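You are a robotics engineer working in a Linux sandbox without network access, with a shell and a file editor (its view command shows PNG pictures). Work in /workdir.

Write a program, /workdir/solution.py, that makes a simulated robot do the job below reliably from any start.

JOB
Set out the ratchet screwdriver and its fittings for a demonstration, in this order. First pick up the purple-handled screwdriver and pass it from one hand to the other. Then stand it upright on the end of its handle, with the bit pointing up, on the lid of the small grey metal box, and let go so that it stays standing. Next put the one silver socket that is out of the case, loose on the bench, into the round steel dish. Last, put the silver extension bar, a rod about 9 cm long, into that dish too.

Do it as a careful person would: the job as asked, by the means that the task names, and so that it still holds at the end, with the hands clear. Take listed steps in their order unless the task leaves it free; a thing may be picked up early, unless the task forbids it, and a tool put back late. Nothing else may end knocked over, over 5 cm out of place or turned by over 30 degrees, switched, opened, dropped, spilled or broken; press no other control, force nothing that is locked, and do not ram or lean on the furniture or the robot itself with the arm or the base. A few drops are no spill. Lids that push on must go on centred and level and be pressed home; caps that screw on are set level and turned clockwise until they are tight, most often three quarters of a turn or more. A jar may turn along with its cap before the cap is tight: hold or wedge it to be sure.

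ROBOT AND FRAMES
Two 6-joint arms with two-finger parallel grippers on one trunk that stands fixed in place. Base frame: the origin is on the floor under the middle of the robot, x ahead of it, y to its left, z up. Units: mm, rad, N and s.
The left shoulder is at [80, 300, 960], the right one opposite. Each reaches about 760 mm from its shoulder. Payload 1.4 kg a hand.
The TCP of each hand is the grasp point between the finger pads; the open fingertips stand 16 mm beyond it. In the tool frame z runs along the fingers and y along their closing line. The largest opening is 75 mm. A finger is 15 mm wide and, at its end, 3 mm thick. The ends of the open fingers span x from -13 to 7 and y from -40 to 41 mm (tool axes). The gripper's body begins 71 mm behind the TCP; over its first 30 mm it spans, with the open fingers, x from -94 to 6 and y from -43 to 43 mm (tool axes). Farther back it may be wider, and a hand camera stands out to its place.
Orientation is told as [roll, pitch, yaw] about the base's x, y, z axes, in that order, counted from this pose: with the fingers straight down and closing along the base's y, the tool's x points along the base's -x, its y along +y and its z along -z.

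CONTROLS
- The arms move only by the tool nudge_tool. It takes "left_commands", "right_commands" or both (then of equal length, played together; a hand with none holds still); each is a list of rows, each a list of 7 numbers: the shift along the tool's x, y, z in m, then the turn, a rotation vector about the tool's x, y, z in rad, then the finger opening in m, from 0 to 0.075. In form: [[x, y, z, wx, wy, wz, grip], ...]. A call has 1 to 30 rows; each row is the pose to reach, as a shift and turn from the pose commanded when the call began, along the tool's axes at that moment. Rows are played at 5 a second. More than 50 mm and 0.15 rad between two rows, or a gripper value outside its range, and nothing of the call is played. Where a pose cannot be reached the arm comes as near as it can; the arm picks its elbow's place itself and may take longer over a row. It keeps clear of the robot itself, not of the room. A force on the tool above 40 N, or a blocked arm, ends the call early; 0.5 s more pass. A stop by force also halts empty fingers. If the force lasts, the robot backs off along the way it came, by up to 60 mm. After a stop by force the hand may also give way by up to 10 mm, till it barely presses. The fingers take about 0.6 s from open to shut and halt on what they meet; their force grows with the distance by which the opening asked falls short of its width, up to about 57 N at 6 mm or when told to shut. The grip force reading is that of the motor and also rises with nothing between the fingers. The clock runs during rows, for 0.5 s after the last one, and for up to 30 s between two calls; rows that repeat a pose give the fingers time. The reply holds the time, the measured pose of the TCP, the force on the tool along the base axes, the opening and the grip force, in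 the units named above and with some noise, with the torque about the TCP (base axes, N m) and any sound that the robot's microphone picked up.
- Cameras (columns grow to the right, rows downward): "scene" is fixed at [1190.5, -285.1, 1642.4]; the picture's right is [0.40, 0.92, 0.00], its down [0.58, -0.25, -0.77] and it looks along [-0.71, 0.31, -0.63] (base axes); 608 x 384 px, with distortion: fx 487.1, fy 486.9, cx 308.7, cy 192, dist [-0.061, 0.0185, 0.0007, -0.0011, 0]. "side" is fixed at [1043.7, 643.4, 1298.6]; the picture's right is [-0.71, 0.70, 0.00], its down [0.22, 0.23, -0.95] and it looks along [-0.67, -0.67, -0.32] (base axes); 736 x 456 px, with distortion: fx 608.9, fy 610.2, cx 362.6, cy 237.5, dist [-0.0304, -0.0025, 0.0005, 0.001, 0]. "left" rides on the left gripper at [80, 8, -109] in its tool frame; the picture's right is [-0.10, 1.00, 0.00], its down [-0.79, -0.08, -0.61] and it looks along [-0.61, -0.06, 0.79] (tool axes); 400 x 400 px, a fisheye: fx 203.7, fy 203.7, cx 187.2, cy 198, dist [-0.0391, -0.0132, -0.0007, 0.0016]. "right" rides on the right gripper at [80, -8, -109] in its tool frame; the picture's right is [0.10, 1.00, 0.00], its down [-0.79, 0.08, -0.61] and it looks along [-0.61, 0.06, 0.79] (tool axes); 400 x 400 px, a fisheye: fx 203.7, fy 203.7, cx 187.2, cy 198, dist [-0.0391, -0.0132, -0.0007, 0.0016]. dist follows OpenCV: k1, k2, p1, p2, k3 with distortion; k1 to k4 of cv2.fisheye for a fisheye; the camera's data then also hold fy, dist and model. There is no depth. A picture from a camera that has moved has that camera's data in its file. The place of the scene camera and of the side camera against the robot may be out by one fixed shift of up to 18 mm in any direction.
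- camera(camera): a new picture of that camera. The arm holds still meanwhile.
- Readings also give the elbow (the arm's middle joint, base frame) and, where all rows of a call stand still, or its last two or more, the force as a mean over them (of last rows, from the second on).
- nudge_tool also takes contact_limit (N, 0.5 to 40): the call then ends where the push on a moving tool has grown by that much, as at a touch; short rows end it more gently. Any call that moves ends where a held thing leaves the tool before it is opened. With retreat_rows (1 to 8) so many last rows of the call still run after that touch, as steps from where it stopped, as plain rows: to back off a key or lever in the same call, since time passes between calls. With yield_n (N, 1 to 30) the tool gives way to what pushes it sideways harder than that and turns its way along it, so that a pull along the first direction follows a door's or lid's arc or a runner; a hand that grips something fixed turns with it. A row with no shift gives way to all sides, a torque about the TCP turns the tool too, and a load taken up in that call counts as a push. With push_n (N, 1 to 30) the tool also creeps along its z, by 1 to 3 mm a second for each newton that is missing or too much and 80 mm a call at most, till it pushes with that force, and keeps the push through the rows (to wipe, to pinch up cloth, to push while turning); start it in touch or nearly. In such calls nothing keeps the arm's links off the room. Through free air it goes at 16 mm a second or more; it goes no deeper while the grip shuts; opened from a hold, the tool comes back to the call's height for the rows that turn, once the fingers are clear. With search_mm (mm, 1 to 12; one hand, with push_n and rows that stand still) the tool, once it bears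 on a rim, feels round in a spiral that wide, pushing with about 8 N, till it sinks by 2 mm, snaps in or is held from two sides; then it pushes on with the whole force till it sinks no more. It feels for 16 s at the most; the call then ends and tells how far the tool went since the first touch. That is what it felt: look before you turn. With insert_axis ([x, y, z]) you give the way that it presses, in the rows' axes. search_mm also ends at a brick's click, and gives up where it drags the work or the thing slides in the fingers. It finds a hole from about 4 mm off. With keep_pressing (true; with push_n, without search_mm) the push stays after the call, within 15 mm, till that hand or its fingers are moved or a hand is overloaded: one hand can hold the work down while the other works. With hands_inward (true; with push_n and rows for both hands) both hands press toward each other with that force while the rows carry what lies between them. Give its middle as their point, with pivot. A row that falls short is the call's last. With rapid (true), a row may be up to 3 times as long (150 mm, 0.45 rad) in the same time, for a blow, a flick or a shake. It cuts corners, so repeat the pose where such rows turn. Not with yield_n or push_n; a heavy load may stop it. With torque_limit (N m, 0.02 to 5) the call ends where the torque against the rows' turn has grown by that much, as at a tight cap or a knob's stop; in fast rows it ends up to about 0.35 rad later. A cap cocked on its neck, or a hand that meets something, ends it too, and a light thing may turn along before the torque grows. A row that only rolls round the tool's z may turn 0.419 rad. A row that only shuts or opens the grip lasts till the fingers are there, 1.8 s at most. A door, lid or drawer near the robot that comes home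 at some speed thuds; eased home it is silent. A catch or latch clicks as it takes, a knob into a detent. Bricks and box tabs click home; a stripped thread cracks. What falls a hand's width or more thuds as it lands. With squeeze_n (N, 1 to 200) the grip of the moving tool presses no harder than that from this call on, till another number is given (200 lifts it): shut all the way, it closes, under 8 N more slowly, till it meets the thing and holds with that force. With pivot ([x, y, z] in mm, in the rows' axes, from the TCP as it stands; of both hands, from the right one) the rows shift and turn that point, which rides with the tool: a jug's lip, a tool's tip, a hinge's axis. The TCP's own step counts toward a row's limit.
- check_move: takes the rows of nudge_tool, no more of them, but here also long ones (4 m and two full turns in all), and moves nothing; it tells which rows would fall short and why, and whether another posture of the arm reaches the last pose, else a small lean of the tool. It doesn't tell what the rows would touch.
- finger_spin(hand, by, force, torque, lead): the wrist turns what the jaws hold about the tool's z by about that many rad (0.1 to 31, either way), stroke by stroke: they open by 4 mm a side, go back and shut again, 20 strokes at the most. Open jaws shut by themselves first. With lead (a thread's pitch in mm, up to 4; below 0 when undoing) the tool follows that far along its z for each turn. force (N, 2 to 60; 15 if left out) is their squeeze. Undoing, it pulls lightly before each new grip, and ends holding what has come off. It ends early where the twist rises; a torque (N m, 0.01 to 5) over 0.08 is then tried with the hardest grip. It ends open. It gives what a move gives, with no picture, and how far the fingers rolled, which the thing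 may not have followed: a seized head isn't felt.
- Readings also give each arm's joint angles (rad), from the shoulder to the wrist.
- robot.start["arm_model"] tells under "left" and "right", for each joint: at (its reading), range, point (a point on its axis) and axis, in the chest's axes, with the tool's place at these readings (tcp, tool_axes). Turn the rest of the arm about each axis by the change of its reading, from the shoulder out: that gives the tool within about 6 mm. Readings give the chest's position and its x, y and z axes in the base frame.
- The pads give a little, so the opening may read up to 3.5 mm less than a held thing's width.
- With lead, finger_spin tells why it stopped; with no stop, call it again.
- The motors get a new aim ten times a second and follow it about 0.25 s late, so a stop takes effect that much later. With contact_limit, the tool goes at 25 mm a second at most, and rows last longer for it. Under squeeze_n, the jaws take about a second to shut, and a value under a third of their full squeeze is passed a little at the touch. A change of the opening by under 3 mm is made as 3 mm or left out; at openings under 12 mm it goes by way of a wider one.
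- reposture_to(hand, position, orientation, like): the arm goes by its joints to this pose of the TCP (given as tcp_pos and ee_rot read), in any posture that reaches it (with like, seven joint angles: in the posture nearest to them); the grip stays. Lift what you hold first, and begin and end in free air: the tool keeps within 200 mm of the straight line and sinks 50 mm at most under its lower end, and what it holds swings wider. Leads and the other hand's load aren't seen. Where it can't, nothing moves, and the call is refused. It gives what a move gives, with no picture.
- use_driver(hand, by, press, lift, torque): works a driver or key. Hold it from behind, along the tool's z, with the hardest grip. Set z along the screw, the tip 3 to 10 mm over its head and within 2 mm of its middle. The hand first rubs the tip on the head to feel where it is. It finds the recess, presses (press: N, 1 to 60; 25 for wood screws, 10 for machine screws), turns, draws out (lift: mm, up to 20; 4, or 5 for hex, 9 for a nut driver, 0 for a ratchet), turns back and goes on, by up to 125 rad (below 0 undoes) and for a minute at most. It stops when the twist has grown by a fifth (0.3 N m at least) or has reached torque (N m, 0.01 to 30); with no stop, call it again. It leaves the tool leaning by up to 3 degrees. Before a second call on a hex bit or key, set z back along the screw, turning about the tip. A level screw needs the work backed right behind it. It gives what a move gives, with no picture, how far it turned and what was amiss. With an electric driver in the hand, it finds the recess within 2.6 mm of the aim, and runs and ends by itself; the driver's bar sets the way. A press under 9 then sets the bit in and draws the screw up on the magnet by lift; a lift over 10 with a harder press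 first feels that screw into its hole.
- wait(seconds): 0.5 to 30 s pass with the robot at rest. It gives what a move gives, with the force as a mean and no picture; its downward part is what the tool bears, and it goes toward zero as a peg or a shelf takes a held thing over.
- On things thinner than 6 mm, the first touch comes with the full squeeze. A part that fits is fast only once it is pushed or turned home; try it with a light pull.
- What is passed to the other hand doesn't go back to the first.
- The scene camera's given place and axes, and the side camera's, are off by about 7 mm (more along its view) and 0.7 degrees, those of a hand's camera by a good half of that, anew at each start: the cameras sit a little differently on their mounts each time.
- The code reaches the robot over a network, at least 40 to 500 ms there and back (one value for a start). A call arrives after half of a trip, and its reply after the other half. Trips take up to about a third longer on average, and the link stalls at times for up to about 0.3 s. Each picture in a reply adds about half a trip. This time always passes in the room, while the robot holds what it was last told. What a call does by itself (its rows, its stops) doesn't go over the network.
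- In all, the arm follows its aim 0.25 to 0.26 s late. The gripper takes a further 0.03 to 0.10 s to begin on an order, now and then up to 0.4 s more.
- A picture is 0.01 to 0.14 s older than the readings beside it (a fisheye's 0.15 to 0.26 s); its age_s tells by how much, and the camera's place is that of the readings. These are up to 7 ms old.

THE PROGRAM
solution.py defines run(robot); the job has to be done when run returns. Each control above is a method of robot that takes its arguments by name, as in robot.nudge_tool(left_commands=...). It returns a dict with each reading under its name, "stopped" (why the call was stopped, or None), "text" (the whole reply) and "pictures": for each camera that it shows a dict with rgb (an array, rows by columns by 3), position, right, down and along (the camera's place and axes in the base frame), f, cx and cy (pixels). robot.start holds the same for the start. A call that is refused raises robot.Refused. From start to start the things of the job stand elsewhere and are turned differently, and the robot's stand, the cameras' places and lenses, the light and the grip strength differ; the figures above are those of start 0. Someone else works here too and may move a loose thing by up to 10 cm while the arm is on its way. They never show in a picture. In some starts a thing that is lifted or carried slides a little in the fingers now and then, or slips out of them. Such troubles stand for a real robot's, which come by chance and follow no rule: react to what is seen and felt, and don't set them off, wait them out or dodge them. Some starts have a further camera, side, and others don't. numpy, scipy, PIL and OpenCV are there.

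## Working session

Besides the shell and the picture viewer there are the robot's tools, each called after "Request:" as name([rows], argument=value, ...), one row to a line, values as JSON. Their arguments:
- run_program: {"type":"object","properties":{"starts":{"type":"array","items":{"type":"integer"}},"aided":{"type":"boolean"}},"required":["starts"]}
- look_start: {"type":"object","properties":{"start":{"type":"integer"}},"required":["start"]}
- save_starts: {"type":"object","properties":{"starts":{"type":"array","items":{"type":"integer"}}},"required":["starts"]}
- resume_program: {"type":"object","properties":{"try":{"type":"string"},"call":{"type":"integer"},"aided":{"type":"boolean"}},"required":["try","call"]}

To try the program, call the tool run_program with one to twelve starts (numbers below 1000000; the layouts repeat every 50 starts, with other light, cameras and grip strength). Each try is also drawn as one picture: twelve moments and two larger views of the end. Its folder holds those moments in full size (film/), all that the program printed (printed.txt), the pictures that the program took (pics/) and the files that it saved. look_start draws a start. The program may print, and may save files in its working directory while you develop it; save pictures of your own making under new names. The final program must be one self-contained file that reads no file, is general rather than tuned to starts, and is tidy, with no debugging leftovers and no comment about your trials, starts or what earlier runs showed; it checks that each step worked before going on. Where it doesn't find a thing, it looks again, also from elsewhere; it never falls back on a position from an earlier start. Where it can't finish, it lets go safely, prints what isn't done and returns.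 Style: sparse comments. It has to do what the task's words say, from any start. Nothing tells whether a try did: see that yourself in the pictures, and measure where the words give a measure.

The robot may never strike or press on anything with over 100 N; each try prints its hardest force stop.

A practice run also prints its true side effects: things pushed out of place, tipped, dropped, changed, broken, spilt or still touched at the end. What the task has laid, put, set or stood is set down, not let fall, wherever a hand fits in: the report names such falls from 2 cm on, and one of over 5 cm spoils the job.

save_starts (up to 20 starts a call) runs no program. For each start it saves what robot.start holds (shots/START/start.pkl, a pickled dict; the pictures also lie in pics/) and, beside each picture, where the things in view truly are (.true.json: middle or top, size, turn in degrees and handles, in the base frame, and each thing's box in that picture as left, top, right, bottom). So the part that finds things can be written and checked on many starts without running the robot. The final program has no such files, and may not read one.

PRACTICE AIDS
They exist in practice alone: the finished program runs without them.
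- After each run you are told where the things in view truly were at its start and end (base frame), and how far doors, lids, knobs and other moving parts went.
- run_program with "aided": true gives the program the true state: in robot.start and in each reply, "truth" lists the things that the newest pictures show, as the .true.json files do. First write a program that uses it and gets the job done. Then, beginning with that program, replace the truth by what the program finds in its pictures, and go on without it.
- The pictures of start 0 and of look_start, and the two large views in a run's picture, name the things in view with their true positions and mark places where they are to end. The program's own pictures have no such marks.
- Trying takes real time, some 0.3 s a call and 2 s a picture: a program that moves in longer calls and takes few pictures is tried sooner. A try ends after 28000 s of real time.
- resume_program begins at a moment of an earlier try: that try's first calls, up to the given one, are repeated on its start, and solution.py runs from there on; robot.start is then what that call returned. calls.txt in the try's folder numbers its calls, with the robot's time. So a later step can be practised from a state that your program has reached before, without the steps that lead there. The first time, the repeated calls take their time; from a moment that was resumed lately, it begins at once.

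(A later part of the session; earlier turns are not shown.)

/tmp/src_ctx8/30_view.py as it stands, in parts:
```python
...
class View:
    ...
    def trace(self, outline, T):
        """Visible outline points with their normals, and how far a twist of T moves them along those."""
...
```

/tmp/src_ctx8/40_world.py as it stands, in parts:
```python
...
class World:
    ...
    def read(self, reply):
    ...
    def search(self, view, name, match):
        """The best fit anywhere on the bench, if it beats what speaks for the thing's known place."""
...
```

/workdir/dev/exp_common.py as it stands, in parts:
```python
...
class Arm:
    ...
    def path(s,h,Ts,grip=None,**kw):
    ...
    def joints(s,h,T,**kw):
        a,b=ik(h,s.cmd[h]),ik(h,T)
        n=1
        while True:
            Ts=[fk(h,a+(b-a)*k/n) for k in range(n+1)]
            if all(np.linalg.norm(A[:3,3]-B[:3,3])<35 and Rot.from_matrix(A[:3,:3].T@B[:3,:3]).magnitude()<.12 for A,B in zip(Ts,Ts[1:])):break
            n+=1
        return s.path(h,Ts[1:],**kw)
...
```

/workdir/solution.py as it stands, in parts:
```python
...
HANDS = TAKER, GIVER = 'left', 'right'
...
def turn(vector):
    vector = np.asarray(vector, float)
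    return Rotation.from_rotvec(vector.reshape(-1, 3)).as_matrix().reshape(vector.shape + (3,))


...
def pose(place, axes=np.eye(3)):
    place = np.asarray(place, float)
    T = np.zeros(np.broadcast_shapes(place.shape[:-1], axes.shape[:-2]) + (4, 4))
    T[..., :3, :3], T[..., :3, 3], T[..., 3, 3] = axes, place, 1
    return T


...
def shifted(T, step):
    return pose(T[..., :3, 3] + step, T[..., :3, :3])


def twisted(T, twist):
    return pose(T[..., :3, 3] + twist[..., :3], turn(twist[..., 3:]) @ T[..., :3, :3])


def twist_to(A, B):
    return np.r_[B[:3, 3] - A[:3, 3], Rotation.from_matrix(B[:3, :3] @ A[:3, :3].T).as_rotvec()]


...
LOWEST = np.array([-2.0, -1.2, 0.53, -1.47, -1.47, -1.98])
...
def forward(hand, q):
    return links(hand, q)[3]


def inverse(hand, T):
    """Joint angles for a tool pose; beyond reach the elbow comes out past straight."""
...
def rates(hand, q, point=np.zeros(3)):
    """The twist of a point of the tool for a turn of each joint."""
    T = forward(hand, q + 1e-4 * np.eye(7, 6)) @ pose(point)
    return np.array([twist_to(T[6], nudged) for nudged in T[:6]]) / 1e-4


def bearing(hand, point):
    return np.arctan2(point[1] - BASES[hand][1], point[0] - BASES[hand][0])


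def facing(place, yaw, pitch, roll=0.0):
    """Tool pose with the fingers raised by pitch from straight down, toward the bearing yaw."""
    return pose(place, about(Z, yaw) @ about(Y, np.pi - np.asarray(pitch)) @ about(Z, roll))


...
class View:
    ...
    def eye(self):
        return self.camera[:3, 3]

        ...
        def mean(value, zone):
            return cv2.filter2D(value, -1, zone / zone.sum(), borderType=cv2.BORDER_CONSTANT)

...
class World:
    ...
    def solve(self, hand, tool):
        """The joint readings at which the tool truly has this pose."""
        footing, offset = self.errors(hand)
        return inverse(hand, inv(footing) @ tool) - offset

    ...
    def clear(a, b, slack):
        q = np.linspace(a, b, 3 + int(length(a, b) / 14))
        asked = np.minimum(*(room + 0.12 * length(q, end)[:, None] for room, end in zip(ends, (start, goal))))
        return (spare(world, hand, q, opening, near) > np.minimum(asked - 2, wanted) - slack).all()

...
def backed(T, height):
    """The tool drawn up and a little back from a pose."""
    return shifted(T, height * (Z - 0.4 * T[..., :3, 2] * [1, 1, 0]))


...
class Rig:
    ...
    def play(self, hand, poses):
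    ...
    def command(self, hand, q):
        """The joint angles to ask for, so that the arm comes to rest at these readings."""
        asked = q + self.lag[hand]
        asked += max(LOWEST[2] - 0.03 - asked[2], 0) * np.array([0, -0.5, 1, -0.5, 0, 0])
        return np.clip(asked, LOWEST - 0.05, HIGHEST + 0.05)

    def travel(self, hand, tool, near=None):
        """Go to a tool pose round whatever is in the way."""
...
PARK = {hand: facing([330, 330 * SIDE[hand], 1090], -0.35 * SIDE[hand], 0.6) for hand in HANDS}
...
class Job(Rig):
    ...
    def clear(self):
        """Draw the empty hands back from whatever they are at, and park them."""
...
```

View /workdir/runs/023_start163/film.png

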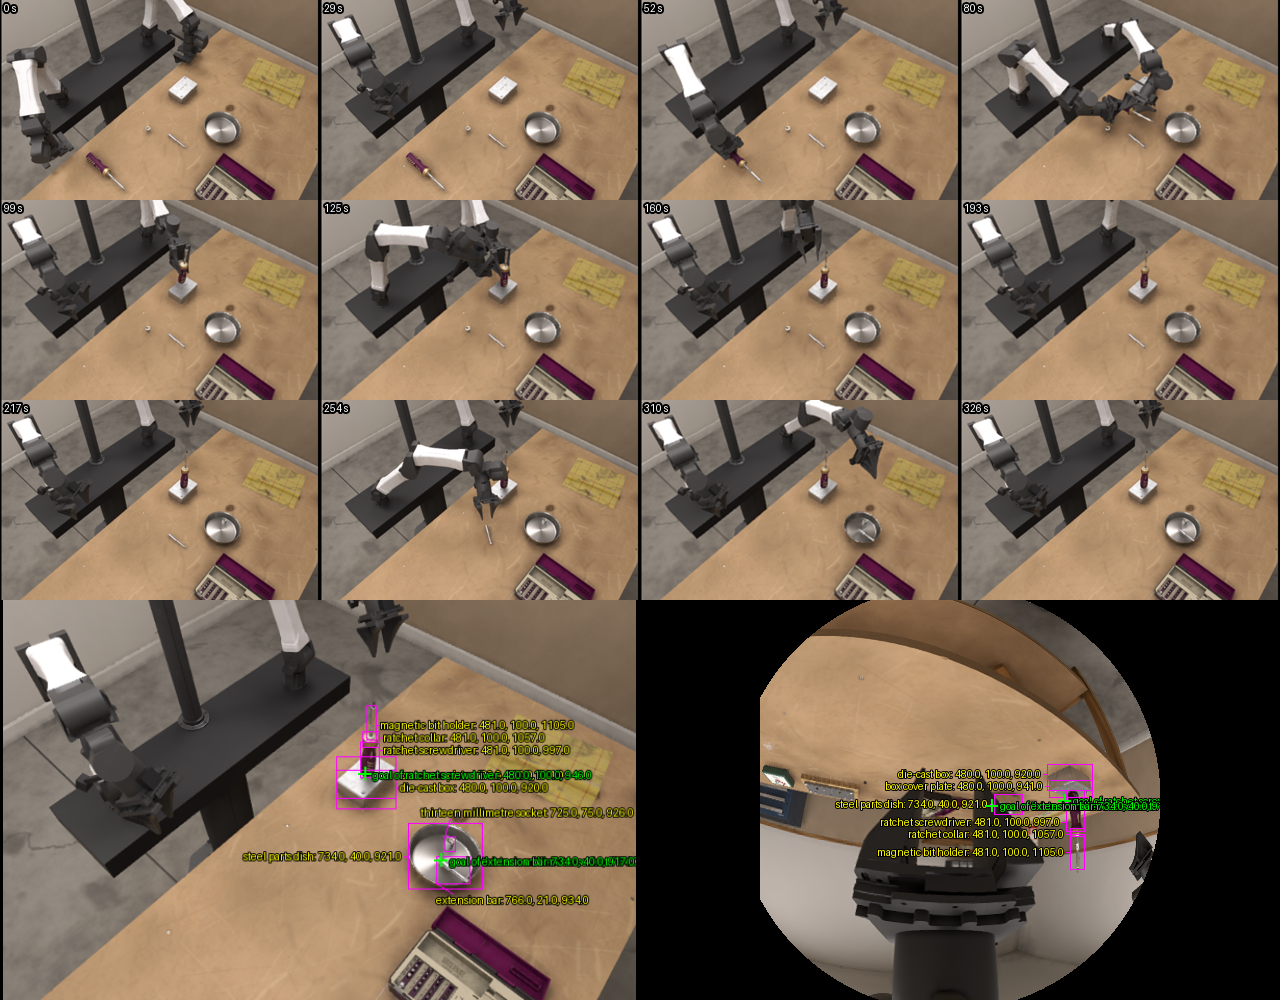

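```bash
cd /workdir; cat > dev/appr.py <<'E'
import sys,re,glob
for f in sorted(sum([glob.glob(f'runs/{r}_start*/trace.txt') for r in sys.argv[1:]],[])):
    L=open(f).read().split('\n')
    for i,l in enumerate(L):
        m=re.search(r'seize (\w+) (\w+) ?(\w*)',l)
        if m and m.group(2)!='driver':
            p=L[i-1];mm=re.search(r'x(\d) to (\[.*?\]) err (\[.*?\]).*F (\[.*\])',p)
            w=L[i+1].split('->')[-1]
            lost=''
            for k in L[i+2:]:
                if 'release' in k and '*' not in k: break
                if 'has left' in k or 'missed' in k: lost='LOST';break
            print(f.split('/')[1],m.group(1),m.group(2),*(mm.groups() if mm else [p]),w,lost)
E
python3 dev/appr.py 021 022 023
```

```text
021_start100 left socket 1 [442.  -5. 924.] [1.  0.  0.5] [-0.  0.  2.]  16.6 
021_start100 left bar 1 [585. -66. 918.] [ 0.4 -0.2 -0.6] [ 1. -1.  2.]  10.4 
021_start101 left socket 1 [462.  27. 924.] [-0.3 -0.4  0.4] [-4.  2.  2.]  16.7 
021_start101 left bar 2 [539. -18. 919.] [-0.   0.1 -0.3] [-4.  2.  0.]  10.3 
021_start102 left socket 2 [510. 103. 924.] [-0.3 -0.9  0.4] [ 5. -4.  2.]  16.3 
021_start102 left bar 2 [587. -19. 918.] [-0.3  0.6 -0.3] [-4.  3.  1.]  10.4 
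021_start103 left socket 1 [398. -82. 924.] [-0.6  0.1 -0.3] [ 1. -0.  2.]  16.3 
021_start104 left socket 1 [471. -71. 924.] [-0.3 -0.6  0.9] [ 0. -1.  3.]  16.6 
021_start104 left bar 1 [594. -17. 919.] [0.1 0.2 1.2] [ 6. -5.  4.]  10.3 
021_start105 left socket 3 [530. -39. 924.] [-0.1 -0.1 -2.2] [-2.  2. -1.]  16.6 
021_start105 left bar 2 [590. -19. 918.] [-0.3 -0.6  0.1] [ 3. -3.  3.]  10.3 
021_start106 left socket 1 [450. -47. 924.] [-0.5 -0.4 -0.6] [-0. -0.  2.]  16.7 
021_start106 right bar 2 [ 588. -118.  919.] [-0.2  0.2  0.1] [-3. -0.  2.]  10.5 
021_start106 left bar 3 [ 553. -100.  919.] [ 0.1 -0.1 -1.6] [-3.  3.  0.]  10.5 
021_start107 left socket 3 [544. 121. 923.] [0.4 0.3 1.9] [-2.  1. -1.]  16.6 
021_start107 left bar 2 [587. -18. 919.] [ 0.3  0.2 -0.3] [ 5. -4.  4.]  10.6 
021_start108 left socket 1 [544.  27. 924.] [-0.  -0.7 -0.2] [1. 0. 2.]  16.5 
021_start108 right bar 2 [ 669. -123.  919.] [ 0.5  0.1 -1. ] [7. 2. 3.]  10.4 
021_start109 left socket 1 [375. -71. 923.] [-0.1  0.6 -0.7] [0. 0. 2.]  16.3 
021_start109 right bar 1 [ 588. -117.  919.] [ 0.3 -0.9 -0.3] [-0.  1.  2.]  10.3 
021_start111 left socket 1 [431. -70. 924.] [-1.1 -0.3  0.5] [-0. -0.  1.]  16.8 
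021_start111 left bar 3 [585. -67. 918.] [ 0.8 -0.6  0.5] [-3.  2.  0.]  10.4 
021_start112 left socket 2 [440. -48. 924.] [ 0.  -0.7 -0.8] [ 1. -1.  2.]  16.4 
021_start112 left bar 2 [587.  31. 919.] [-0.3 -0.4  0.4] [ 1. -1.  1.]  10.5 
022_start103 left socket 1 [398. -82. 924.] [-0.2 -0.6 -0.7] [ 0. -1.  2.]  16.3 
022_start103 right bar 1 [ 587. -119.  918.] [-0.6  0.3  0.4] [ 0. -0.  2.]  10.4 
022_start113 left socket 3 [ 496. -156.  924.] [ 0.3  0.8 -2.7] [-5.  5. -2.]  16.8 
022_start113 right bar 2 [ 588. -119.  919.] [ 0.2 -0.1  0.3] [0. 0. 2.]  10.4 
022_start114 left socket 2 [492. 109. 924.] [-0.1 -0.   0.6] [ 3. -4. -1.]  16.6 
022_start114 left bar 2 [587. -17. 918.] [-0.9  0.1 -0.1] [-7.  5. -0.]  10.4 
022_start115 left socket 3 [483. -89. 924.] [-1.5  0.8 -3.9] [-4.  4. -2.]  16.5 
022_start115 left bar 1 [538. -17. 919.] [0.1 0.5 0.9] [-0.  0.  3.]  10.6 
022_start116 left socket 2 [574.  85. 924.] [ 0.4  0.2 -1.1] [ 0. -1.  2.]  16.7 
022_start116 left bar 1 [587. -21. 918.] [ 0.   0.3 -0.4] [-5.  3.  1.]  10.3 
022_start117 left socket 3 [556. -60. 924.] [-1.1  0.4 -3.6] [-4.  5. -2.]  16.6 
022_start117 right bar 3 [ 586. -120.  919.] [ 0.1  0.6 -0.4] [ 0. -0.  2.]  10.4 
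022_start118 left socket 3 [ 379. -142.  924.] [-0.1 -0.4 -2.5] [-0.  1.  0.]  16.4 
022_start118 right bar 3 [ 589. -219.  919.] [-1.  -0.2 -0.9] [-6. -1. -1.]  10.5 
022_start118 left bar 2 [ 467. -163.  918.] [ 0.1 -0.4  0.1] [ 3. -4.  3.]  10.5 
022_start119 left socket 1 [ 559. -142.  923.] [0.3 0.4 1. ] [ 5. -3.  1.]  16.6 
022_start119 left bar 2 [587. -17. 919.] [ 1.1 -0.6  0.4] [ 2. -1.  3.]  10.2 
022_start120 left socket 2 [471. -86. 924.] [ 0.1 -0.1  1.1] [-0.  2.  0.]  16.6 
022_start120 right bar 2 [ 588. -121.  919.] [-0.7 -0.1 -1. ] [-3. -2.  1.]  10.4 
022_start120 left bar 2 [ 546. -101.  919.] [ 0.1  0.4 -0.3] [-7.  6. -2.]  10.4 
022_start121 left socket 1 [410. -93. 924.] [-0.5 -0.5 -0.1] [-1.  1.  1.]  16.6 
022_start121 left bar 3 [583. -69. 918.] [-0.1  0.1  0.3] [-3.  2.  1.]  10.6 
022_start123 left socket 2 [ 464. -187.  924.] [-1.1  0.4  0. ] [-4.  5. -1.]  16.7 
022_start123 right bar 1 [ 587. -118.  919.] [-0.5 -0.4 -0.5] [-0.  1.  2.]  10.5 
022_start124 left socket 2 [514. 107. 924.] [ 0.2  0.8 -0.5] [-2.  2.  0.]  16.6 
022_start124 left bar 2 [587. -18. 918.] [ 0.  -0.8  0.2] [ 3. -3.  1.]  10.4 
023_start103 left socket 1 [398. -82. 924.] [-0.3  0.6 -0.6] [-1.  1.  0.]  16.3 
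023_start103 right bar 3 [ 587. -118.  918.] [ 1.3  0.8 -0.2] [0. 0. 1.]  10.4 
023_start103 left bar 2 [546. -93. 919.] [ 0.5 -0.4  0.1] [ 3. -2.  4.]  10.4 
023_start110 left socket 1 [441.  58. 924.] [-0.6 -0.7  0.2] [-0.  0.  2.]  16.5 
023_start110 left bar 1 [588.  32. 919.] [-0.5  0.5 -0.2] [ 1. -0.  2.]  10.3 
023_start122 left socket 1 [413.  61. 924.] [-0.1  0.5  0.3] [-0.  0.  2.]  16.7 
023_start122 left bar 3 [590.  31. 919.] [0.5 0.3 1.8] [-6.  5. -2.]  10.4 
023_start125 right socket 1 [ 362. -227.  924.] [-0.7 -0.5 -0.1] [-0.  2.  2.]  16.6 
023_start125 right bar 3 [ 587. -222.  919.] [ 0.3 -1.2  0.4] [-3. -0.  0.]  10.3 
023_start126 left socket 2 [596.  91. 924.] [-0.5 -0.4 -0.3] [-0. -0. -1.]  16.8 
023_start126 left bar 2 [589. -19. 918.] [-0.5  0.   0.5] [-5.  3. -1.]  10.6 
023_start127 left socket 3 [ 399. -123.  924.] [ 0.2 -0.6 -0.1] [-0.  1.  2.]  16.3 
023_start127 right bar 3 [ 589. -119.  919.] [-0.  -0.6  3.9] [-1.  0.  1.]  10.2 
023_start128 left socket 1 [382. 188. 924.] [-0.2  0.6 -0. ] [-0. -0.  2.]  16.8 
023_start128 left bar 2 [586.  31. 919.] [-0.7  0.1 -1. ] [ 2. -2.  4.]  10.5 LOST
023_start128 left bar 3 [576.  41. 919.] [ 0.6  0.1 -0.8] [-1.  1. -0.]  10.5 
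023_start129 left socket 3 [548. -70. 924.] [ 0.6 -1.2  3.1] [-4.  3. -1.]  16.5 
023_start129 left bar 3 [588. -18. 918.] [ 0.3 -0.1  1.7] [-2.  2.  1.]  10.2 
023_start158 right socket 3 [548.  21. 924.] [-0.1 -0.4 -3.6] [-4. -3. -1.]  16.4 
023_start158 left socket 3 [539.  -5. 924.] [-0.2  0.1  0.7] [-5.  2. -1.]  16.8 
023_start158 right bar 3 [ 589. -118.  919.] [-0.1 -0.3 -0.5] [-3. -1.  1.]  10.1 
023_start158 left bar 1 [540. -91. 919.] [ 0.5  0.7 -0.8] [-6.  6. -1.]  10.1 LOST
023_start158 left bar 2 [528. -82. 919.] [0.2 0.2 0.5] [ 1. -2.  2.]  10.5 
023_start162 left socket 3 [442. -46. 924.] [-0.8  0.5  2.5] [-4.  3. -1.]  16.3 
023_start162 left bar 1 [590.  33. 918.] [-0.3 -0.8 -0.2] [-7.  3.  0.]  10.2 
023_start163 left socket 2 [ 497. -155.  924.] [-0.6  0.6  0.4] [-2.  2. -2.]  16.8 
023_start163 right bar 1 [ 588. -117.  919.] [-0.3  1.   0.7] [ 0. -0.  2.]  10.5 
023_start163 left bar 3 [550. -97. 919.] [ 0.1 -0.6  5.5] [-6.  4. -0.]  8.4 LOST
023_start164 left socket 3 [493. 109. 924.] [0.8 1.2 0.4] [ 0. -1.  3.]  16.6 
023_start164 left bar 3 [587. -18. 918.] [0.6 0.2 2.4] [-4.  3. -0.]  10.4 
```

```bash
cd /workdir; cat > dev/zs.py <<'E'
import sys,pickle,numpy as np
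sys.path.insert(0,'/workdir')
np.set_printoptions(precision=1,suppress=True,linewidth=200)
import solution as S
from solution import *
import __main__
log,worlds=pickle.load(open(f'runs/{sys.argv[1]}/log.pkl','rb'))
hand=sys.argv[4]
prev=None
for i in range(int(sys.argv[2]),int(sys.argv[3])+1):
    n,kw,r=log[i]
    if n!='nudge_tool' or hand+'_commands' not in kw: print(i,n);continue
    rows=np.array(kw[hand+'_commands'])
    from scipy.spatial.transform import Rotation as R
    A=R.from_euler('xyz',r[hand+'_ee_rot']).as_matrix()*[-1,1,-1]
    print(i,len(rows),'cmd',A@rows[-1,:3]*1000,'pos',np.array(r[hand+'_tcp_pos']),'d',None if prev is None else np.array(r[hand+'_tcp_pos'])-prev,'F',np.array(r[hand+'_wrist_force']),'q',np.degrees(r[hand+'_joint angles']))
    prev=np.array(r[hand+'_tcp_pos'])
E
python3 dev/zs.py 023_start163 155 172 left
```

```text
155 24 cmd [   8.2 -105.8  234.5] pos [ 453.7  218.  1295.9] d None F [-3.2  0.3 -7.1] q [ 19.6   0.2   0.   56.3  51.5 107.1  -8.4]
156 24 cmd [-230.1 -269.4 -269.7] pos [535.8 -88.9 989.5] d [  82.1 -306.9 -306.4] F [-1.6  1.   0.5] q [39.5 52.9  0.  35.  46.4 90.9 -0.2]
157 camera
158 4 cmd [  5.3  -4.8 -23.1] pos [540.5 -93.4 965.5] d [  4.7  -4.5 -24. ] F [0.3 0.5 1.7] q [39.6 54.5  0.  37.2 43.1 90.9 -0.2]
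159 4 cmd [  4.3  -3.3 -14.9] pos [544.3 -96.9 954.2] d [  3.8  -3.5 -11.3] F [-0.2  0.5  2. ] q [39.6 55.4  0.  38.3 40.9 91.  -0.2]
160 3 cmd [ 0.4  0.2 -3.6] pos [545.2 -97.3 949.1] d [ 0.9 -0.4 -5.1] F [ 1.3 -0.3  1.4] q [39.6 55.7  0.  38.9 40.  90.9 -0.2]
161 camera
162 4 cmd [  2.8  -2.5 -15.8] pos [548.  -99.5 931.4] d [  2.8  -2.2 -17.7] F [ 0.6 -1.   1.1] q [39.6 57.4  0.  39.5 38.3 91.1 -0.1]
163 3 cmd [ 0.2 -0.3  2.1] pos [ 549.3 -100.1  923.7] d [ 1.3 -0.6 -7.7] F [ 5.2 -4.5  2.5] q [39.7 57.4  0.  41.2 36.5 91.6  0. ]
164 3 cmd [-1.1  0.2  9.8] pos [548.2 -99.3 930.9] d [-1.1  0.8  7.2] F [-2.6  2.1 -2.4] q [39.7 57.2  0.  39.8 38.1 91.6 -0.1]
165 3 cmd [-0.  -0.6  2.6] pos [547.6 -99.6 930. ] d [-0.6 -0.3 -0.9] F [ 7.1 -4.6  1.3] q [39.7 56.7  0.  41.2 37.1 91.3 -0.1]
166 camera
167 3 cmd [ 2.1 -2.6 -4.5] pos [ 549.  -101.6  929. ] d [ 1.4 -2.  -1. ] F [ 4.  -4.2 -0.2] q [39.7 56.6  0.  42.  35.8 91.1 -0.2]
168 3 cmd [ 0.7 -0.6 -3.6] pos [ 550.  -102.1  927.1] d [ 1.  -0.5 -1.9] F [ 1.3 -1.2  0.1] q [39.6 56.6  0.  42.5 34.9 91.  -0.2]
169 3 cmd [-0.3 -0.1 -1.7] pos [ 549.8 -102.8  930.9] d [-0.2 -0.7  3.8] F [-5.5  3.9 -0.2] q [39.7 56.6  0.  41.6 35.7 91.1 -0.2]
170 3 cmd [-0. -0.  0.] pos [ 549.9 -102.7  931.2] d [0.1 0.1 0.3] F [-4.5  3.6 -0.4] q [39.7 56.6  0.  41.6 35.7 91.1 -0.2]
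171 7 cmd [-12.6   9.8  60.2] pos [537.5 -92.3 983.1] d [-12.4  10.4  51.9] F [-1.3  1.3 -2.1] q [39.7 55.   0.  32.2 47.5 91.1 -0.2]
172 camera
```

```bash
cd /workdir; cat > dev/fric.py <<'E'
import sys,pickle,numpy as np
sys.path.insert(0,'/workdir')
from solution import *
from solution import _Spy
np.set_printoptions(precision=2,suppress=True,linewidth=200)
def meas(r,hand):
    return pose(r[hand+'_tcp_pos'],Rotation.from_euler('xyz',r[hand+'_ee_rot']).as_matrix()*[-1,1,-1])
def series(run):
    log,worlds=pickle.load(open(f'runs/{run}/log.pkl','rb'))
    aim={h:meas(log[0][2],h) for h in HANDS};out={h:[] for h in HANDS};last={h:inverse(h,aim[h]) for h in HANDS}
    for i,(n,kw,r) in enumerate(log):
        if i==0 or isinstance(r,str) or n=='camera': continue
        for h in HANDS:
            path=None
            if n=='nudge_tool' and h+'_commands' in kw:
                rows=np.array(kw[h+'_commands']);P=aim[h]@pose(rows[:,:3]*1000,turn(rows[:,3:6]))
                path=np.vstack([inverse(h,aim[h]),inverse(h,P)]);aim[h]=P[-1]
            if n=='reposture_to' and kw['hand']==h:
                aim[h]=pose(kw['position'],Rotation.from_euler('xyz',kw['orientation']).as_matrix()*[-1,1,-1])
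            bad=bool(r['stopped']) or ('out of reach' in r['text'] and path is not None and np.abs(rows[:,:6]).max()>1e-6)
            if r['stopped'] or (bad and path is not None): aim[h]=meas(r,h)
            q=inverse(h,meas(r,h))
            out[h].append(dict(i=i,path=None if bad else path,q0=last[h],q=q,c=inverse(h,aim[h]),bad=bad,t=r['time'],F=np.array(r[h+'_wrist_force']),w=r[h+'_grip_width']))
            last[h]=q
    return out
if __name__=='__main__':
    run,h,a,b=sys.argv[1],sys.argv[2],int(sys.argv[3]),int(sys.argv[4])
    for e in series(run)[h]:
        if a<=e['i']<=b:
            dc=np.degrees(e['path'][-1]-e['path'][0]) if e['path'] is not None else np.zeros(6)
            f=lambda v:' '.join('%6.2f'%x for x in v)
            print(e['i'],'%.1f'%e['t'],'dc',f(dc),'| dq',f(np.degrees(e['q']-e['q0'])),'| lag',f(np.degrees(e['c']-e['q'])))
E
python3 dev/fric.py 023_start163 left 154 172; echo; python3 dev/fric.py 023_start127 right 115 150
```

```text
154 262.0 dc   0.00   0.00   0.00   0.00   0.00   0.00 | dq   0.08   0.02  -0.02   0.02   0.04   0.07 | lag   0.21  -0.14   0.00   0.30   0.15  -0.00
155 269.7 dc -32.77  17.11 -38.27 -18.20 -35.83 -22.50 | dq -32.53  16.32 -37.47 -17.74 -35.99 -22.40 | lag  -0.03   0.65  -0.79  -0.16   0.31  -0.10
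156 275.1 dc -19.80  52.85 -20.94  -4.70  16.09  -8.01 | dq -19.88  52.84 -21.74  -4.88  16.21  -8.19 | lag   0.05   0.65   0.01   0.02   0.19   0.08
158 277.1 dc  -0.10   1.72   1.98  -3.33  -0.24  -0.11 | dq  -0.05   1.45   2.61  -3.54  -0.04  -0.03 | lag   0.00   0.92  -0.62   0.24  -0.01   0.01
159 278.5 dc  -0.03   0.98   1.70  -2.84  -0.19  -0.06 | dq  -0.03   0.95   0.99  -2.23  -0.02  -0.02 | lag  -0.00   0.95   0.09  -0.37  -0.18  -0.04
160 279.6 dc  -0.00   0.03   0.70  -0.61  -0.17  -0.04 | dq   0.03   0.16   0.84  -0.95   0.02   0.02 | lag  -0.03   0.82  -0.05  -0.03  -0.38  -0.10
162 281.5 dc  -0.07   1.06   1.57  -2.54  -0.28  -0.07 | dq  -0.03   1.74   0.43  -1.54  -0.14  -0.02 | lag  -0.08   0.14   1.09  -1.02  -0.52  -0.15
163 282.7 dc  -0.05  -0.69   1.14  -0.99  -0.14  -0.05 | dq  -0.10   0.08   1.67  -1.86  -0.55  -0.15 | lag  -0.02  -0.64   0.56  -0.15  -0.11  -0.05
164 283.9 dc   0.06  -0.78  -0.53   0.87   0.41   0.10 | dq  -0.00  -0.09  -1.54   1.74   0.04   0.04 | lag   0.03  -1.33   1.57  -1.02   0.26   0.01
165 285.1 dc   0.06  -0.69   1.00  -0.87   0.37   0.06 | dq  -0.01  -0.50   1.24  -0.91   0.19   0.07 | lag   0.10  -1.52   1.33  -0.98   0.45  -0.01
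167 286.6 dc  -0.02   0.37   0.65  -1.59   0.17  -0.01 | dq   0.03  -0.25   1.11  -1.60   0.35   0.06 | lag   0.05  -0.91   0.88  -0.97   0.27  -0.07
168 287.7 dc  -0.04   0.62  -0.44   0.02  -0.17  -0.07 | dq   0.03   0.13   0.28  -0.59   0.02   0.02 | lag  -0.02  -0.42   0.16  -0.36   0.08  -0.16
169 288.9 dc  -0.07   0.48  -0.73   0.61  -0.19  -0.09 | dq  -0.10  -0.10  -0.55   0.42  -0.14  -0.03 | lag   0.01   0.16  -0.02  -0.17   0.03  -0.22
170 290.3 dc  -0.00  -0.00   0.00  -0.00  -0.00  -0.00 | dq   0.01   0.02  -0.10   0.08   0.01   0.01 | lag  -0.01   0.14   0.08  -0.26   0.02  -0.23
171 292.3 dc  -0.04  -2.73  -8.78  11.51  -0.03  -0.03 | dq   0.01  -1.58  -9.50  11.89   0.00   0.01 | lag  -0.05  -1.00   0.80  -0.63  -0.01  -0.27

119 231.6 dc   0.00   0.00   0.00   0.00   0.00   0.00 | dq   0.00  -0.01   0.03  -0.02   0.00   0.00 | lag  -0.01  -0.44   0.49  -0.06   0.05  -0.40
120 233.0 dc   0.00   0.00   0.00   0.00   0.00   0.00 | dq  -0.00  -0.02   0.01   0.01  -0.00  -0.00 | lag  -0.01  -0.42   0.47  -0.06   0.06  -0.40
121 234.3 dc   0.00   0.00   0.00   0.00   0.00   0.00 | dq   0.00   0.00   0.00   0.00   0.00   0.00 | lag  -0.01  -0.42   0.47  -0.06   0.06  -0.40
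122 235.7 dc   0.00   0.00   0.00   0.00   0.00   0.00 | dq   0.00   0.00   0.00   0.00   0.00   0.00 | lag  -0.01  -0.42   0.47  -0.06   0.06  -0.40
123 237.0 dc   0.00   0.00   0.00   0.00   0.00   0.00 | dq   0.00   0.00   0.00   0.00   0.00   0.00 | lag  -0.01  -0.42   0.47  -0.06   0.06  -0.40
125 239.7 dc   0.00   0.00   0.00   0.00   0.00   0.00 | dq  -0.00  -0.02   0.01   0.01  -0.00  -0.00 | lag  -0.00  -0.40   0.46  -0.07   0.06  -0.40
126 241.0 dc   0.00   0.00   0.00   0.00   0.00   0.00 | dq   0.00   0.00   0.00   0.00   0.00   0.00 | lag  -0.00  -0.40   0.46  -0.07   0.06  -0.40
127 242.6 dc   0.00   0.00   0.00   0.00   0.00   0.00 | dq   0.00   0.00   0.00   0.00   0.00   0.00 | lag  -0.00  -0.40   0.46  -0.07   0.06  -0.40
128 244.1 dc   0.00   0.00   0.00   0.00   0.00   0.00 | dq   0.00   0.00   0.00   0.00   0.00   0.00 | lag  -0.00  -0.40   0.46  -0.07   0.06  -0.40
129 246.7 dc   0.00   0.00   0.00   0.00   0.00   0.00 | dq  -0.00  -0.02   0.01   0.01  -0.00  -0.00 | lag   0.00  -0.38   0.45  -0.08   0.06  -0.39
130 251.5 dc   0.00   0.00   0.00   0.00   0.00   0.00 | dq   0.03   0.09  -0.09   0.10   0.04  -0.05 | lag  -0.03  -0.48   0.53  -0.18   0.02  -0.34
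137 258.2 dc  -0.00   0.00  -0.00   0.00  -0.00  -0.00 | dq   0.05  -0.26   0.18  -0.10   0.09   0.04 | lag  -0.08  -0.21   0.36  -0.08  -0.07  -0.38
138 262.9 dc  33.74  49.93 -29.10 -30.88  31.44  42.65 | dq  33.43  49.15 -28.41 -30.62  31.03  41.85 | lag   0.24   0.57  -0.34  -0.34   0.34   0.42
140 265.1 dc   0.04   2.10   1.06  -3.47   0.28   0.64 | dq   0.04   1.80   0.58  -3.61   0.38   0.82 | lag   0.24   0.87   0.14  -0.20   0.23   0.23
141 266.5 dc   0.00   0.26   0.48   0.14  -0.10  -0.18 | dq  -0.00   0.29   0.52  -0.09  -0.05  -0.01 | lag   0.24   0.84   0.10   0.03   0.18   0.06
142 268.0 dc  -0.18   1.27   1.46  -2.61  -0.17  -0.32 | dq  -0.05   1.09   1.53  -2.25   0.03  -0.04 | lag   0.12   1.03   0.03  -0.33  -0.01  -0.22
144 270.3 dc  -0.39   1.82   1.13  -3.15  -0.35  -0.46 | dq  -0.20   2.43   0.28  -2.71  -0.14  -0.28 | lag  -0.07   0.41   0.88  -0.77  -0.23  -0.40
145 271.6 dc  -0.18  -0.64   0.85  -0.45  -0.21  -0.18 | dq  -0.05  -0.04   0.81  -0.55  -0.03  -0.25 | lag  -0.20  -0.19   0.92  -0.67  -0.41  -0.33
146 273.0 dc  -0.13  -0.60   0.04   0.10  -0.18   0.07 | dq  -0.10  -0.05   0.59  -0.56  -0.08  -0.04 | lag  -0.23  -0.75   0.37  -0.00  -0.51  -0.22
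147 274.4 dc  -0.03  -0.56  -0.56   0.66  -0.10   0.11 | dq  -0.06  -0.21   0.04   0.63  -0.33   0.04 | lag  -0.19  -1.09  -0.22   0.02  -0.27  -0.15
149 276.4 dc  -0.17   0.41   0.01  -1.43   0.21   0.00 | dq  -0.18   0.04  -0.34  -1.34  -0.03  -0.06 | lag  -0.18  -0.72   0.13  -0.07  -0.03  -0.09
150 277.7 dc   0.02   0.37   0.35  -0.11   0.24   0.06 | dq  -0.03  -0.05   0.27   0.15   0.00   0.05 | lag  -0.13  -0.30   0.21  -0.33   0.21  -0.08
```

```bash
cd /workdir; cat > dev/x_appr.py <<'E'

import pickle
def slide_dls(lam):
    def slide(self, hand, tool, step=14, within=np.inf, tries=4):
        for k in range(tries):
            q = self.world.joints[hand]
            J = rates(hand, q) * np.repeat([1, 100], 3)
            want = self.world.solve(hand, tool) - q
            move = np.linalg.solve(J @ J.T + lam ** 2 * np.eye(6), J @ J.T @ want)
            if k and np.linalg.norm(move @ J) < within:
                return
            if not k and np.linalg.norm(want @ J) > self.big:
                move = want
            twist = twist_to(self.aim[hand], forward(hand, self.command(hand, q + move)))
            count = 1 + int(max(np.linalg.norm(twist[:3]) / step, np.linalg.norm(twist[3:]) / 0.07))
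            self.play(hand, twisted(self.aim[hand], np.linspace(0, twist, count + 1)[1:]))
    return slide
def run(robot):
    rig = Rig(robot); world = rig.world
    for hand in HANDS:
        tool = world.tool(hand)
        rig.slide(hand, shifted(tool, [-8, 0, max(1015 - tool[2, 3], 0)]), 25)
    for hand in HANDS: rig.travel(hand, PARK[hand])
    rng = np.random.default_rng(int(robot.start['left_tcp_pos'][0]*10+robot.start['right_tcp_pos'][1]*-7)); out = []
    base = Rig.slide; play = Rig.play; zs = []
    def spy(self, hand, poses):
        play(self, hand, poses); zs.append(self.world.tool(hand)[2, 3])
    Rig.play = spy
    variants = dict(A=(base, 0, (4, 2.5, 2, 1.3)), B=(slide_dls(85), 0, (4, 2.5, 2, 1.3)), C=(slide_dls(85), 22, (6, 5, 4, 1.5)),
                    D=(slide_dls(170), 22, (6, 5, 4, 1.5)), E=(base, 0, (6, 5, 4, 1.5)))
    hand = 'left'
    for n in range(7):
        while True:
            p = [rng.uniform(470, 620), rng.uniform(-160, 60), 985]
            T = facing(p, rng.choice([0, bearing(hand, p)]), 0.8)
            q = world.solve(hand, T)
            if LOWEST[2] + 0.03 < world.solve(hand, backed(T, 60))[2] and q[2] < 1.1: break
        for name, (f, big, w) in variants.items():
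            rig.big = big
            rig.travel(hand, shifted(backed(T, 60), [-60, 50, 60]))
            rig.travel(hand, backed(T, 60))
            zs.clear()
            f(rig, hand, backed(T, 42), 14, w[0]); f(rig, hand, backed(T, 26), 10, w[1]); f(rig, hand, backed(T, 9), 10, w[2])
            f(rig, hand, T, 6, w[3], 3)
            e = twist_to(T, world.tool(hand))
            out.append((name, q[2], e, min(zs) - T[2, 3], len(zs)))
    pickle.dump(out, open('out.pkl', 'wb'))
E
cat src/*.py dev/x_appr.py > solution.py
cat > dev/x_sum.py <<'E'
import pickle,glob,sys,numpy as np
np.set_printoptions(precision=2,suppress=True,linewidth=200)
R=sum([pickle.load(open(f,'rb')) for r in sys.argv[1:] for f in glob.glob(f'runs/{r}_start*/out.pkl')],[])
for v in sorted({r[0] for r in R}):
    S=[r for r in R if r[0]==v];e=np.array([r[2] for r in S]);lo=np.array([r[3] for r in S])
    print(v,len(S),'z rms %.2f max %.1f min %.1f'%(np.sqrt((e[:,2]**2).mean()),e[:,2].max(),e[:,2].min()),'lowest %.1f'%lo.min(),'n<-2.5: %d'%(lo<-2.5).sum(),'n|z|>2.5: %d'%(np.abs(e[:,2])>2.5).sum(),'xy rms %.2f max %.1f'%(np.sqrt((e[:,:2]**2).sum(1).mean()),np.hypot(*e[:,:2].T).max()),'rot max %.1f'%np.degrees(np.linalg.norm(e[:,3:],axis=1)).max(),'calls %.1f'%np.mean([r[4] for r in S]))
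E
```

```text
(no output)
```

Request:
run_program(starts=[163,124,115,129], aided=true)

```text
start 163: the program ran to its end; ended at 501 s after 321 calls; force stops 0; side effects: none; picture: runs/024_start163/film.png
truly, at the start (base frame, mm): ratchet screwdriver middle [452.0, -400.0, 916.0], turned -90.0 degrees; box cover plate middle [480.0, 100.0, 941.0], turned -90.0 degrees; thirteen millimetre socket middle [501.0, -161.0, 912.0], turned 84.0 degrees; steel parts dish middle [733.0, 40.0, 921.0], turned 111.0 degrees; extension bar middle [624.0, -119.0, 906.0], turned -90.0 degrees; front cover screw middle [452.0, 148.0, 941.0], turned -90.0 degrees; die-cast box middle [480.0, 100.0, 920.0], turned -90.0 degrees; ratchet collar middle [513.0, -400.0, 917.0], turned to -0.0 degrees (shut -24.0, open 24.0); magnetic bit holder middle [560.0, -400.0, 919.0], turned to -0.0 degrees (shut 0.0, open 360.0); back cover screw middle [508.0, 52.0, 941.0], turned -90.0 degrees; cross-head bit middle [606.0, -400.0, 920.0], turned -90.0 degrees
truly, at the end (base frame, mm): ratchet screwdriver middle [452.0, -400.0, 916.0], turned -90.0 degrees; box cover plate middle [480.0, 100.0, 941.0], turned -90.0 degrees; thirteen millimetre socket middle [501.0, -161.0, 912.0], turned 84.0 degrees; steel parts dish middle [733.0, 40.0, 921.0], turned 111.0 degrees; extension bar middle [624.0, -119.0, 906.0], turned -90.0 degrees; back cover screw middle [508.0, 52.0, 941.0], turned -90.0 degrees; die-cast box middle [480.0, 100.0, 920.0], turned -90.0 degrees; front cover screw middle [452.0, 148.0, 941.0], turned -90.0 degrees; ratchet collar middle [513.0, -400.0, 917.0], turned to -0.0 degrees (shut -24.0, open 24.0); magnetic bit holder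 middle [560.0, -400.0, 919.0], turned to -0.0 degrees (shut 0.0, open 360.0); cross-head bit middle [606.0, -400.0, 920.0], turned -90.0 degrees; purple case lid middle [917.0, -72.0, 909.0], turned to 190.6 degrees (shut 0.0, open 191.0); ribbed cross-head bit middle [870.0, -178.0, 925.0], turned -90.0 degrees; socket adaptor middle [824.0, -233.0, 925.0], turned -90.0 degrees; cross-head bit middle [893.0, -189.0, 925.0], turned -90.0 degrees; screwdriver set case middle [915.0, -174.0, 919.0], turned -90.0 degrees
truly, parts that move: ratchet collar turns from -24 (shut) to 24 (open) degrees: -0 at the start, -0 to -0 on the way, -0 at the end; magnetic bit holder turns from 0 (shut) to 360 (open) degrees: -0 at the start, -0 to -0 on the way, -0 at the end; clear bit cover turns from 0 (shut) to 200 (open) degrees: 200 at the start, 200 to 200 on the way, 200 at the end; purple case lid turns from 0 (shut) to 191 (open) degrees: 190.6 at the start, 190.6 to 190.6 on the way, 190.6 at the end

start 124: the program ran to its end; ended at 496 s after 320 calls; force stops 0; side effects: none; picture: runs/024_start124/film.png
truly, at the start (base frame, mm): ratchet screwdriver middle [452.0, -300.0, 916.0], turned -90.0 degrees; box cover plate middle [480.0, 200.0, 941.0], turned -90.0 degrees; thirteen millimetre socket middle [517.0, 111.0, 912.0], turned 170.0 degrees; steel parts dish middle [720.0, 232.0, 921.0], turned -128.0 degrees; extension bar middle [624.0, -19.0, 906.0], turned -90.0 degrees; die-cast box middle [480.0, 200.0, 920.0], turned -90.0 degrees; ratchet collar middle [513.0, -300.0, 917.0], turned to -0.0 degrees (shut -24.0, open 24.0); magnetic bit holder middle [560.0, -300.0, 919.0], turned to -0.0 degrees (shut 0.0, open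 360.0); back cover screw middle [508.0, 152.0, 941.0], turned -90.0 degrees; cross-head bit middle [606.0, -300.0, 920.0], turned -90.0 degrees
truly, at the end (base frame, mm): ratchet screwdriver middle [452.0, -300.0, 916.0], turned -90.0 degrees; box cover plate middle [480.0, 200.0, 941.0], turned -90.0 degrees; thirteen millimetre socket middle [517.0, 111.0, 912.0], turned 170.0 degrees; steel parts dish middle [720.0, 232.0, 921.0], turned -128.0 degrees; extension bar middle [624.0, -19.0, 906.0], turned -90.0 degrees; back cover screw middle [508.0, 152.0, 941.0], turned -90.0 degrees; ratchet collar middle [513.0, -300.0, 917.0], turned to -0.0 degrees (shut -24.0, open 24.0); magnetic bit holder middle [560.0, -300.0, 919.0], turned to -0.0 degrees (shut 0.0, open 360.0); cross-head bit middle [606.0, -300.0, 920.0], turned -90.0 degrees; die-cast box middle [480.0, 200.0, 920.0], turned -90.0 degrees; hex bit middle [824.0, -78.0, 925.0], turned -90.0 degrees; hex bit middle [824.0, -89.0, 925.0], turned -90.0 degrees; hex bit middle [824.0, -100.0, 925.0], turned -90.0 degrees; hex bit middle [824.0, -111.0, 925.0], turned -90.0 degrees; socket adaptor middle [824.0, -133.0, 925.0], turned -90.0 degrees; star bit middle [847.0, -78.0, 925.0], turned -90.0 degrees
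truly, parts that move: ratchet collar turns from -24 (shut) to 24 (open) degrees: -0 at the start, -0 to -0 on the way, -0 at the end; magnetic bit holder turns from 0 (shut) to 360 (open) degrees: -0 at the start, -0 to -0 on the way, -0 at the end

start 115: the program ran to its end; ended at 604 s after 348 calls; force stops 0; side effects: none; picture: runs/024_start115/film.png
truly, at the start (base frame, mm): ratchet screwdriver middle [402.0, -300.0, 916.0], turned -90.0 degrees; box cover plate middle [430.0, 200.0, 941.0], turned -90.0 degrees; thirteen millimetre socket middle [487.0, -94.0, 912.0], turned -36.0 degrees; steel parts dish middle [645.0, 115.0, 921.0], turned -162.0 degrees; extension bar middle [574.0, -19.0, 906.0], turned -90.0 degrees; front cover screw middle [402.0, 248.0, 941.0], turned -90.0 degrees; die-cast box middle [430.0, 200.0, 920.0], turned -90.0 degrees; back cover screw middle [458.0, 152.0, 941.0], turned -90.0 degrees; ratchet collar middle [463.0, -300.0, 917.0], turned to -0.0 degrees (shut -24.0, open 24.0); magnetic bit holder middle [510.0, -300.0, 919.0], turned to -0.0 degrees (shut 0.0, open 360.0); cross-head bit middle [556.0, -300.0, 920.0], turned -90.0 degrees
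truly, at the end (base frame, mm): ratchet screwdriver middle [402.0, -300.0, 916.0], turned -90.0 degrees; box cover plate middle [430.0, 200.0, 941.0], turned -90.0 degrees; thirteen millimetre socket middle [487.0, -94.0, 912.0], turned -36.0 degrees; steel parts dish middle [721.0, 140.0, 921.0], turned -161.0 degrees; extension bar middle [574.0, -19.0, 906.0], turned -90.0 degrees; back cover screw middle [458.0, 152.0, 941.0], turned -90.0 degrees; ratchet collar middle [463.0, -300.0, 917.0], turned to -0.0 degrees (shut -24.0, open 24.0); magnetic bit holder middle [510.0, -300.0, 919.0], turned to -0.0 degrees (shut 0.0, open 360.0); die-cast box middle [430.0, 200.0, 920.0], turned -90.0 degrees; cross-head bit middle [556.0, -300.0, 920.0], turned -90.0 degrees; hex bit middle [774.0, -78.0, 925.0], turned -90.0 degrees; hex bit middle [774.0, -89.0, 925.0], turned -90.0 degrees; hex bit middle [774.0, -100.0, 925.0], turned -90.0 degrees; front cover screw middle [402.0, 248.0, 941.0], turned -90.0 degrees; hex bit middle [774.0, -111.0, 925.0], turned -90.0 degrees; socket adaptor middle [774.0, -133.0, 925.0], turned -90.0 degrees
truly, parts that move: ratchet collar turns from -24 (shut) to 24 (open) degrees: -0 at the start, -0 to -0 on the way, -0 at the end; magnetic bit holder turns from 0 (shut) to 360 (open) degrees: -0 at the start, -0 to -0 on the way, -0 at the end

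start 129: the program ran to its end; ended at 623 s after 312 calls; force stops 0; side effects: none; picture: runs/024_start129/film.png
truly, at the start (base frame, mm): ratchet screwdriver middle [452.0, -300.0, 916.0], turned -90.0 degrees; box cover plate middle [480.0, 200.0, 941.0], turned -90.0 degrees; thirteen millimetre socket middle [552.0, -74.0, 912.0], turned -154.0 degrees; steel parts dish middle [631.0, 117.0, 921.0], turned -78.0 degrees; extension bar middle [624.0, -19.0, 906.0], turned -90.0 degrees; die-cast box middle [480.0, 200.0, 920.0], turned -90.0 degrees; ratchet collar middle [513.0, -300.0, 917.0], turned to -0.0 degrees (shut -24.0, open 24.0); magnetic bit holder middle [560.0, -300.0, 919.0], turned to -0.0 degrees (shut 0.0, open 360.0); back cover screw middle [508.0, 152.0, 941.0], turned -90.0 degrees; cross-head bit middle [606.0, -300.0, 920.0], turned -90.0 degrees
truly, at the end (base frame, mm): ratchet screwdriver middle [452.0, -300.0, 916.0], turned -90.0 degrees; box cover plate middle [480.0, 200.0, 941.0], turned -90.0 degrees; thirteen millimetre socket middle [552.0, -74.0, 912.0], turned -154.0 degrees; steel parts dish middle [631.0, 117.0, 921.0], turned -78.0 degrees; extension bar middle [624.0, -19.0, 906.0], turned -90.0 degrees; ratchet collar middle [513.0, -300.0, 917.0], turned to -0.0 degrees (shut -24.0, open 24.0); magnetic bit holder middle [560.0, -300.0, 919.0], turned to -0.0 degrees (shut 0.0, open 360.0); back cover screw middle [508.0, 152.0, 941.0], turned -90.0 degrees; cross-head bit middle [606.0, -300.0, 920.0], turned -90.0 degrees; die-cast box middle [480.0, 200.0, 920.0], turned -90.0 degrees; hex bit middle [824.0, -89.0, 925.0], turned -90.0 degrees; hex bit middle [824.0, -78.0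, 925.0], turned -90.0 degrees; hex bit middle [824.0, -100.0, 925.0], turned -90.0 degrees; hex bit middle [824.0, -111.0, 925.0], turned -90.0 degrees; socket adaptor middle [824.0, -133.0, 925.0], turned -90.0 degrees; star bit middle [847.0, -89.0, 925.0], turned -90.0 degrees
truly, parts that move: ratchet collar turns from -24 (shut) to 24 (open) degrees: -0 at the start, -0 to -0 on the way, -0 at the end; magnetic bit holder turns from 0 (shut) to 360 (open) degrees: -0 at the start, -0 to -0 on the way, -0 at the end
```

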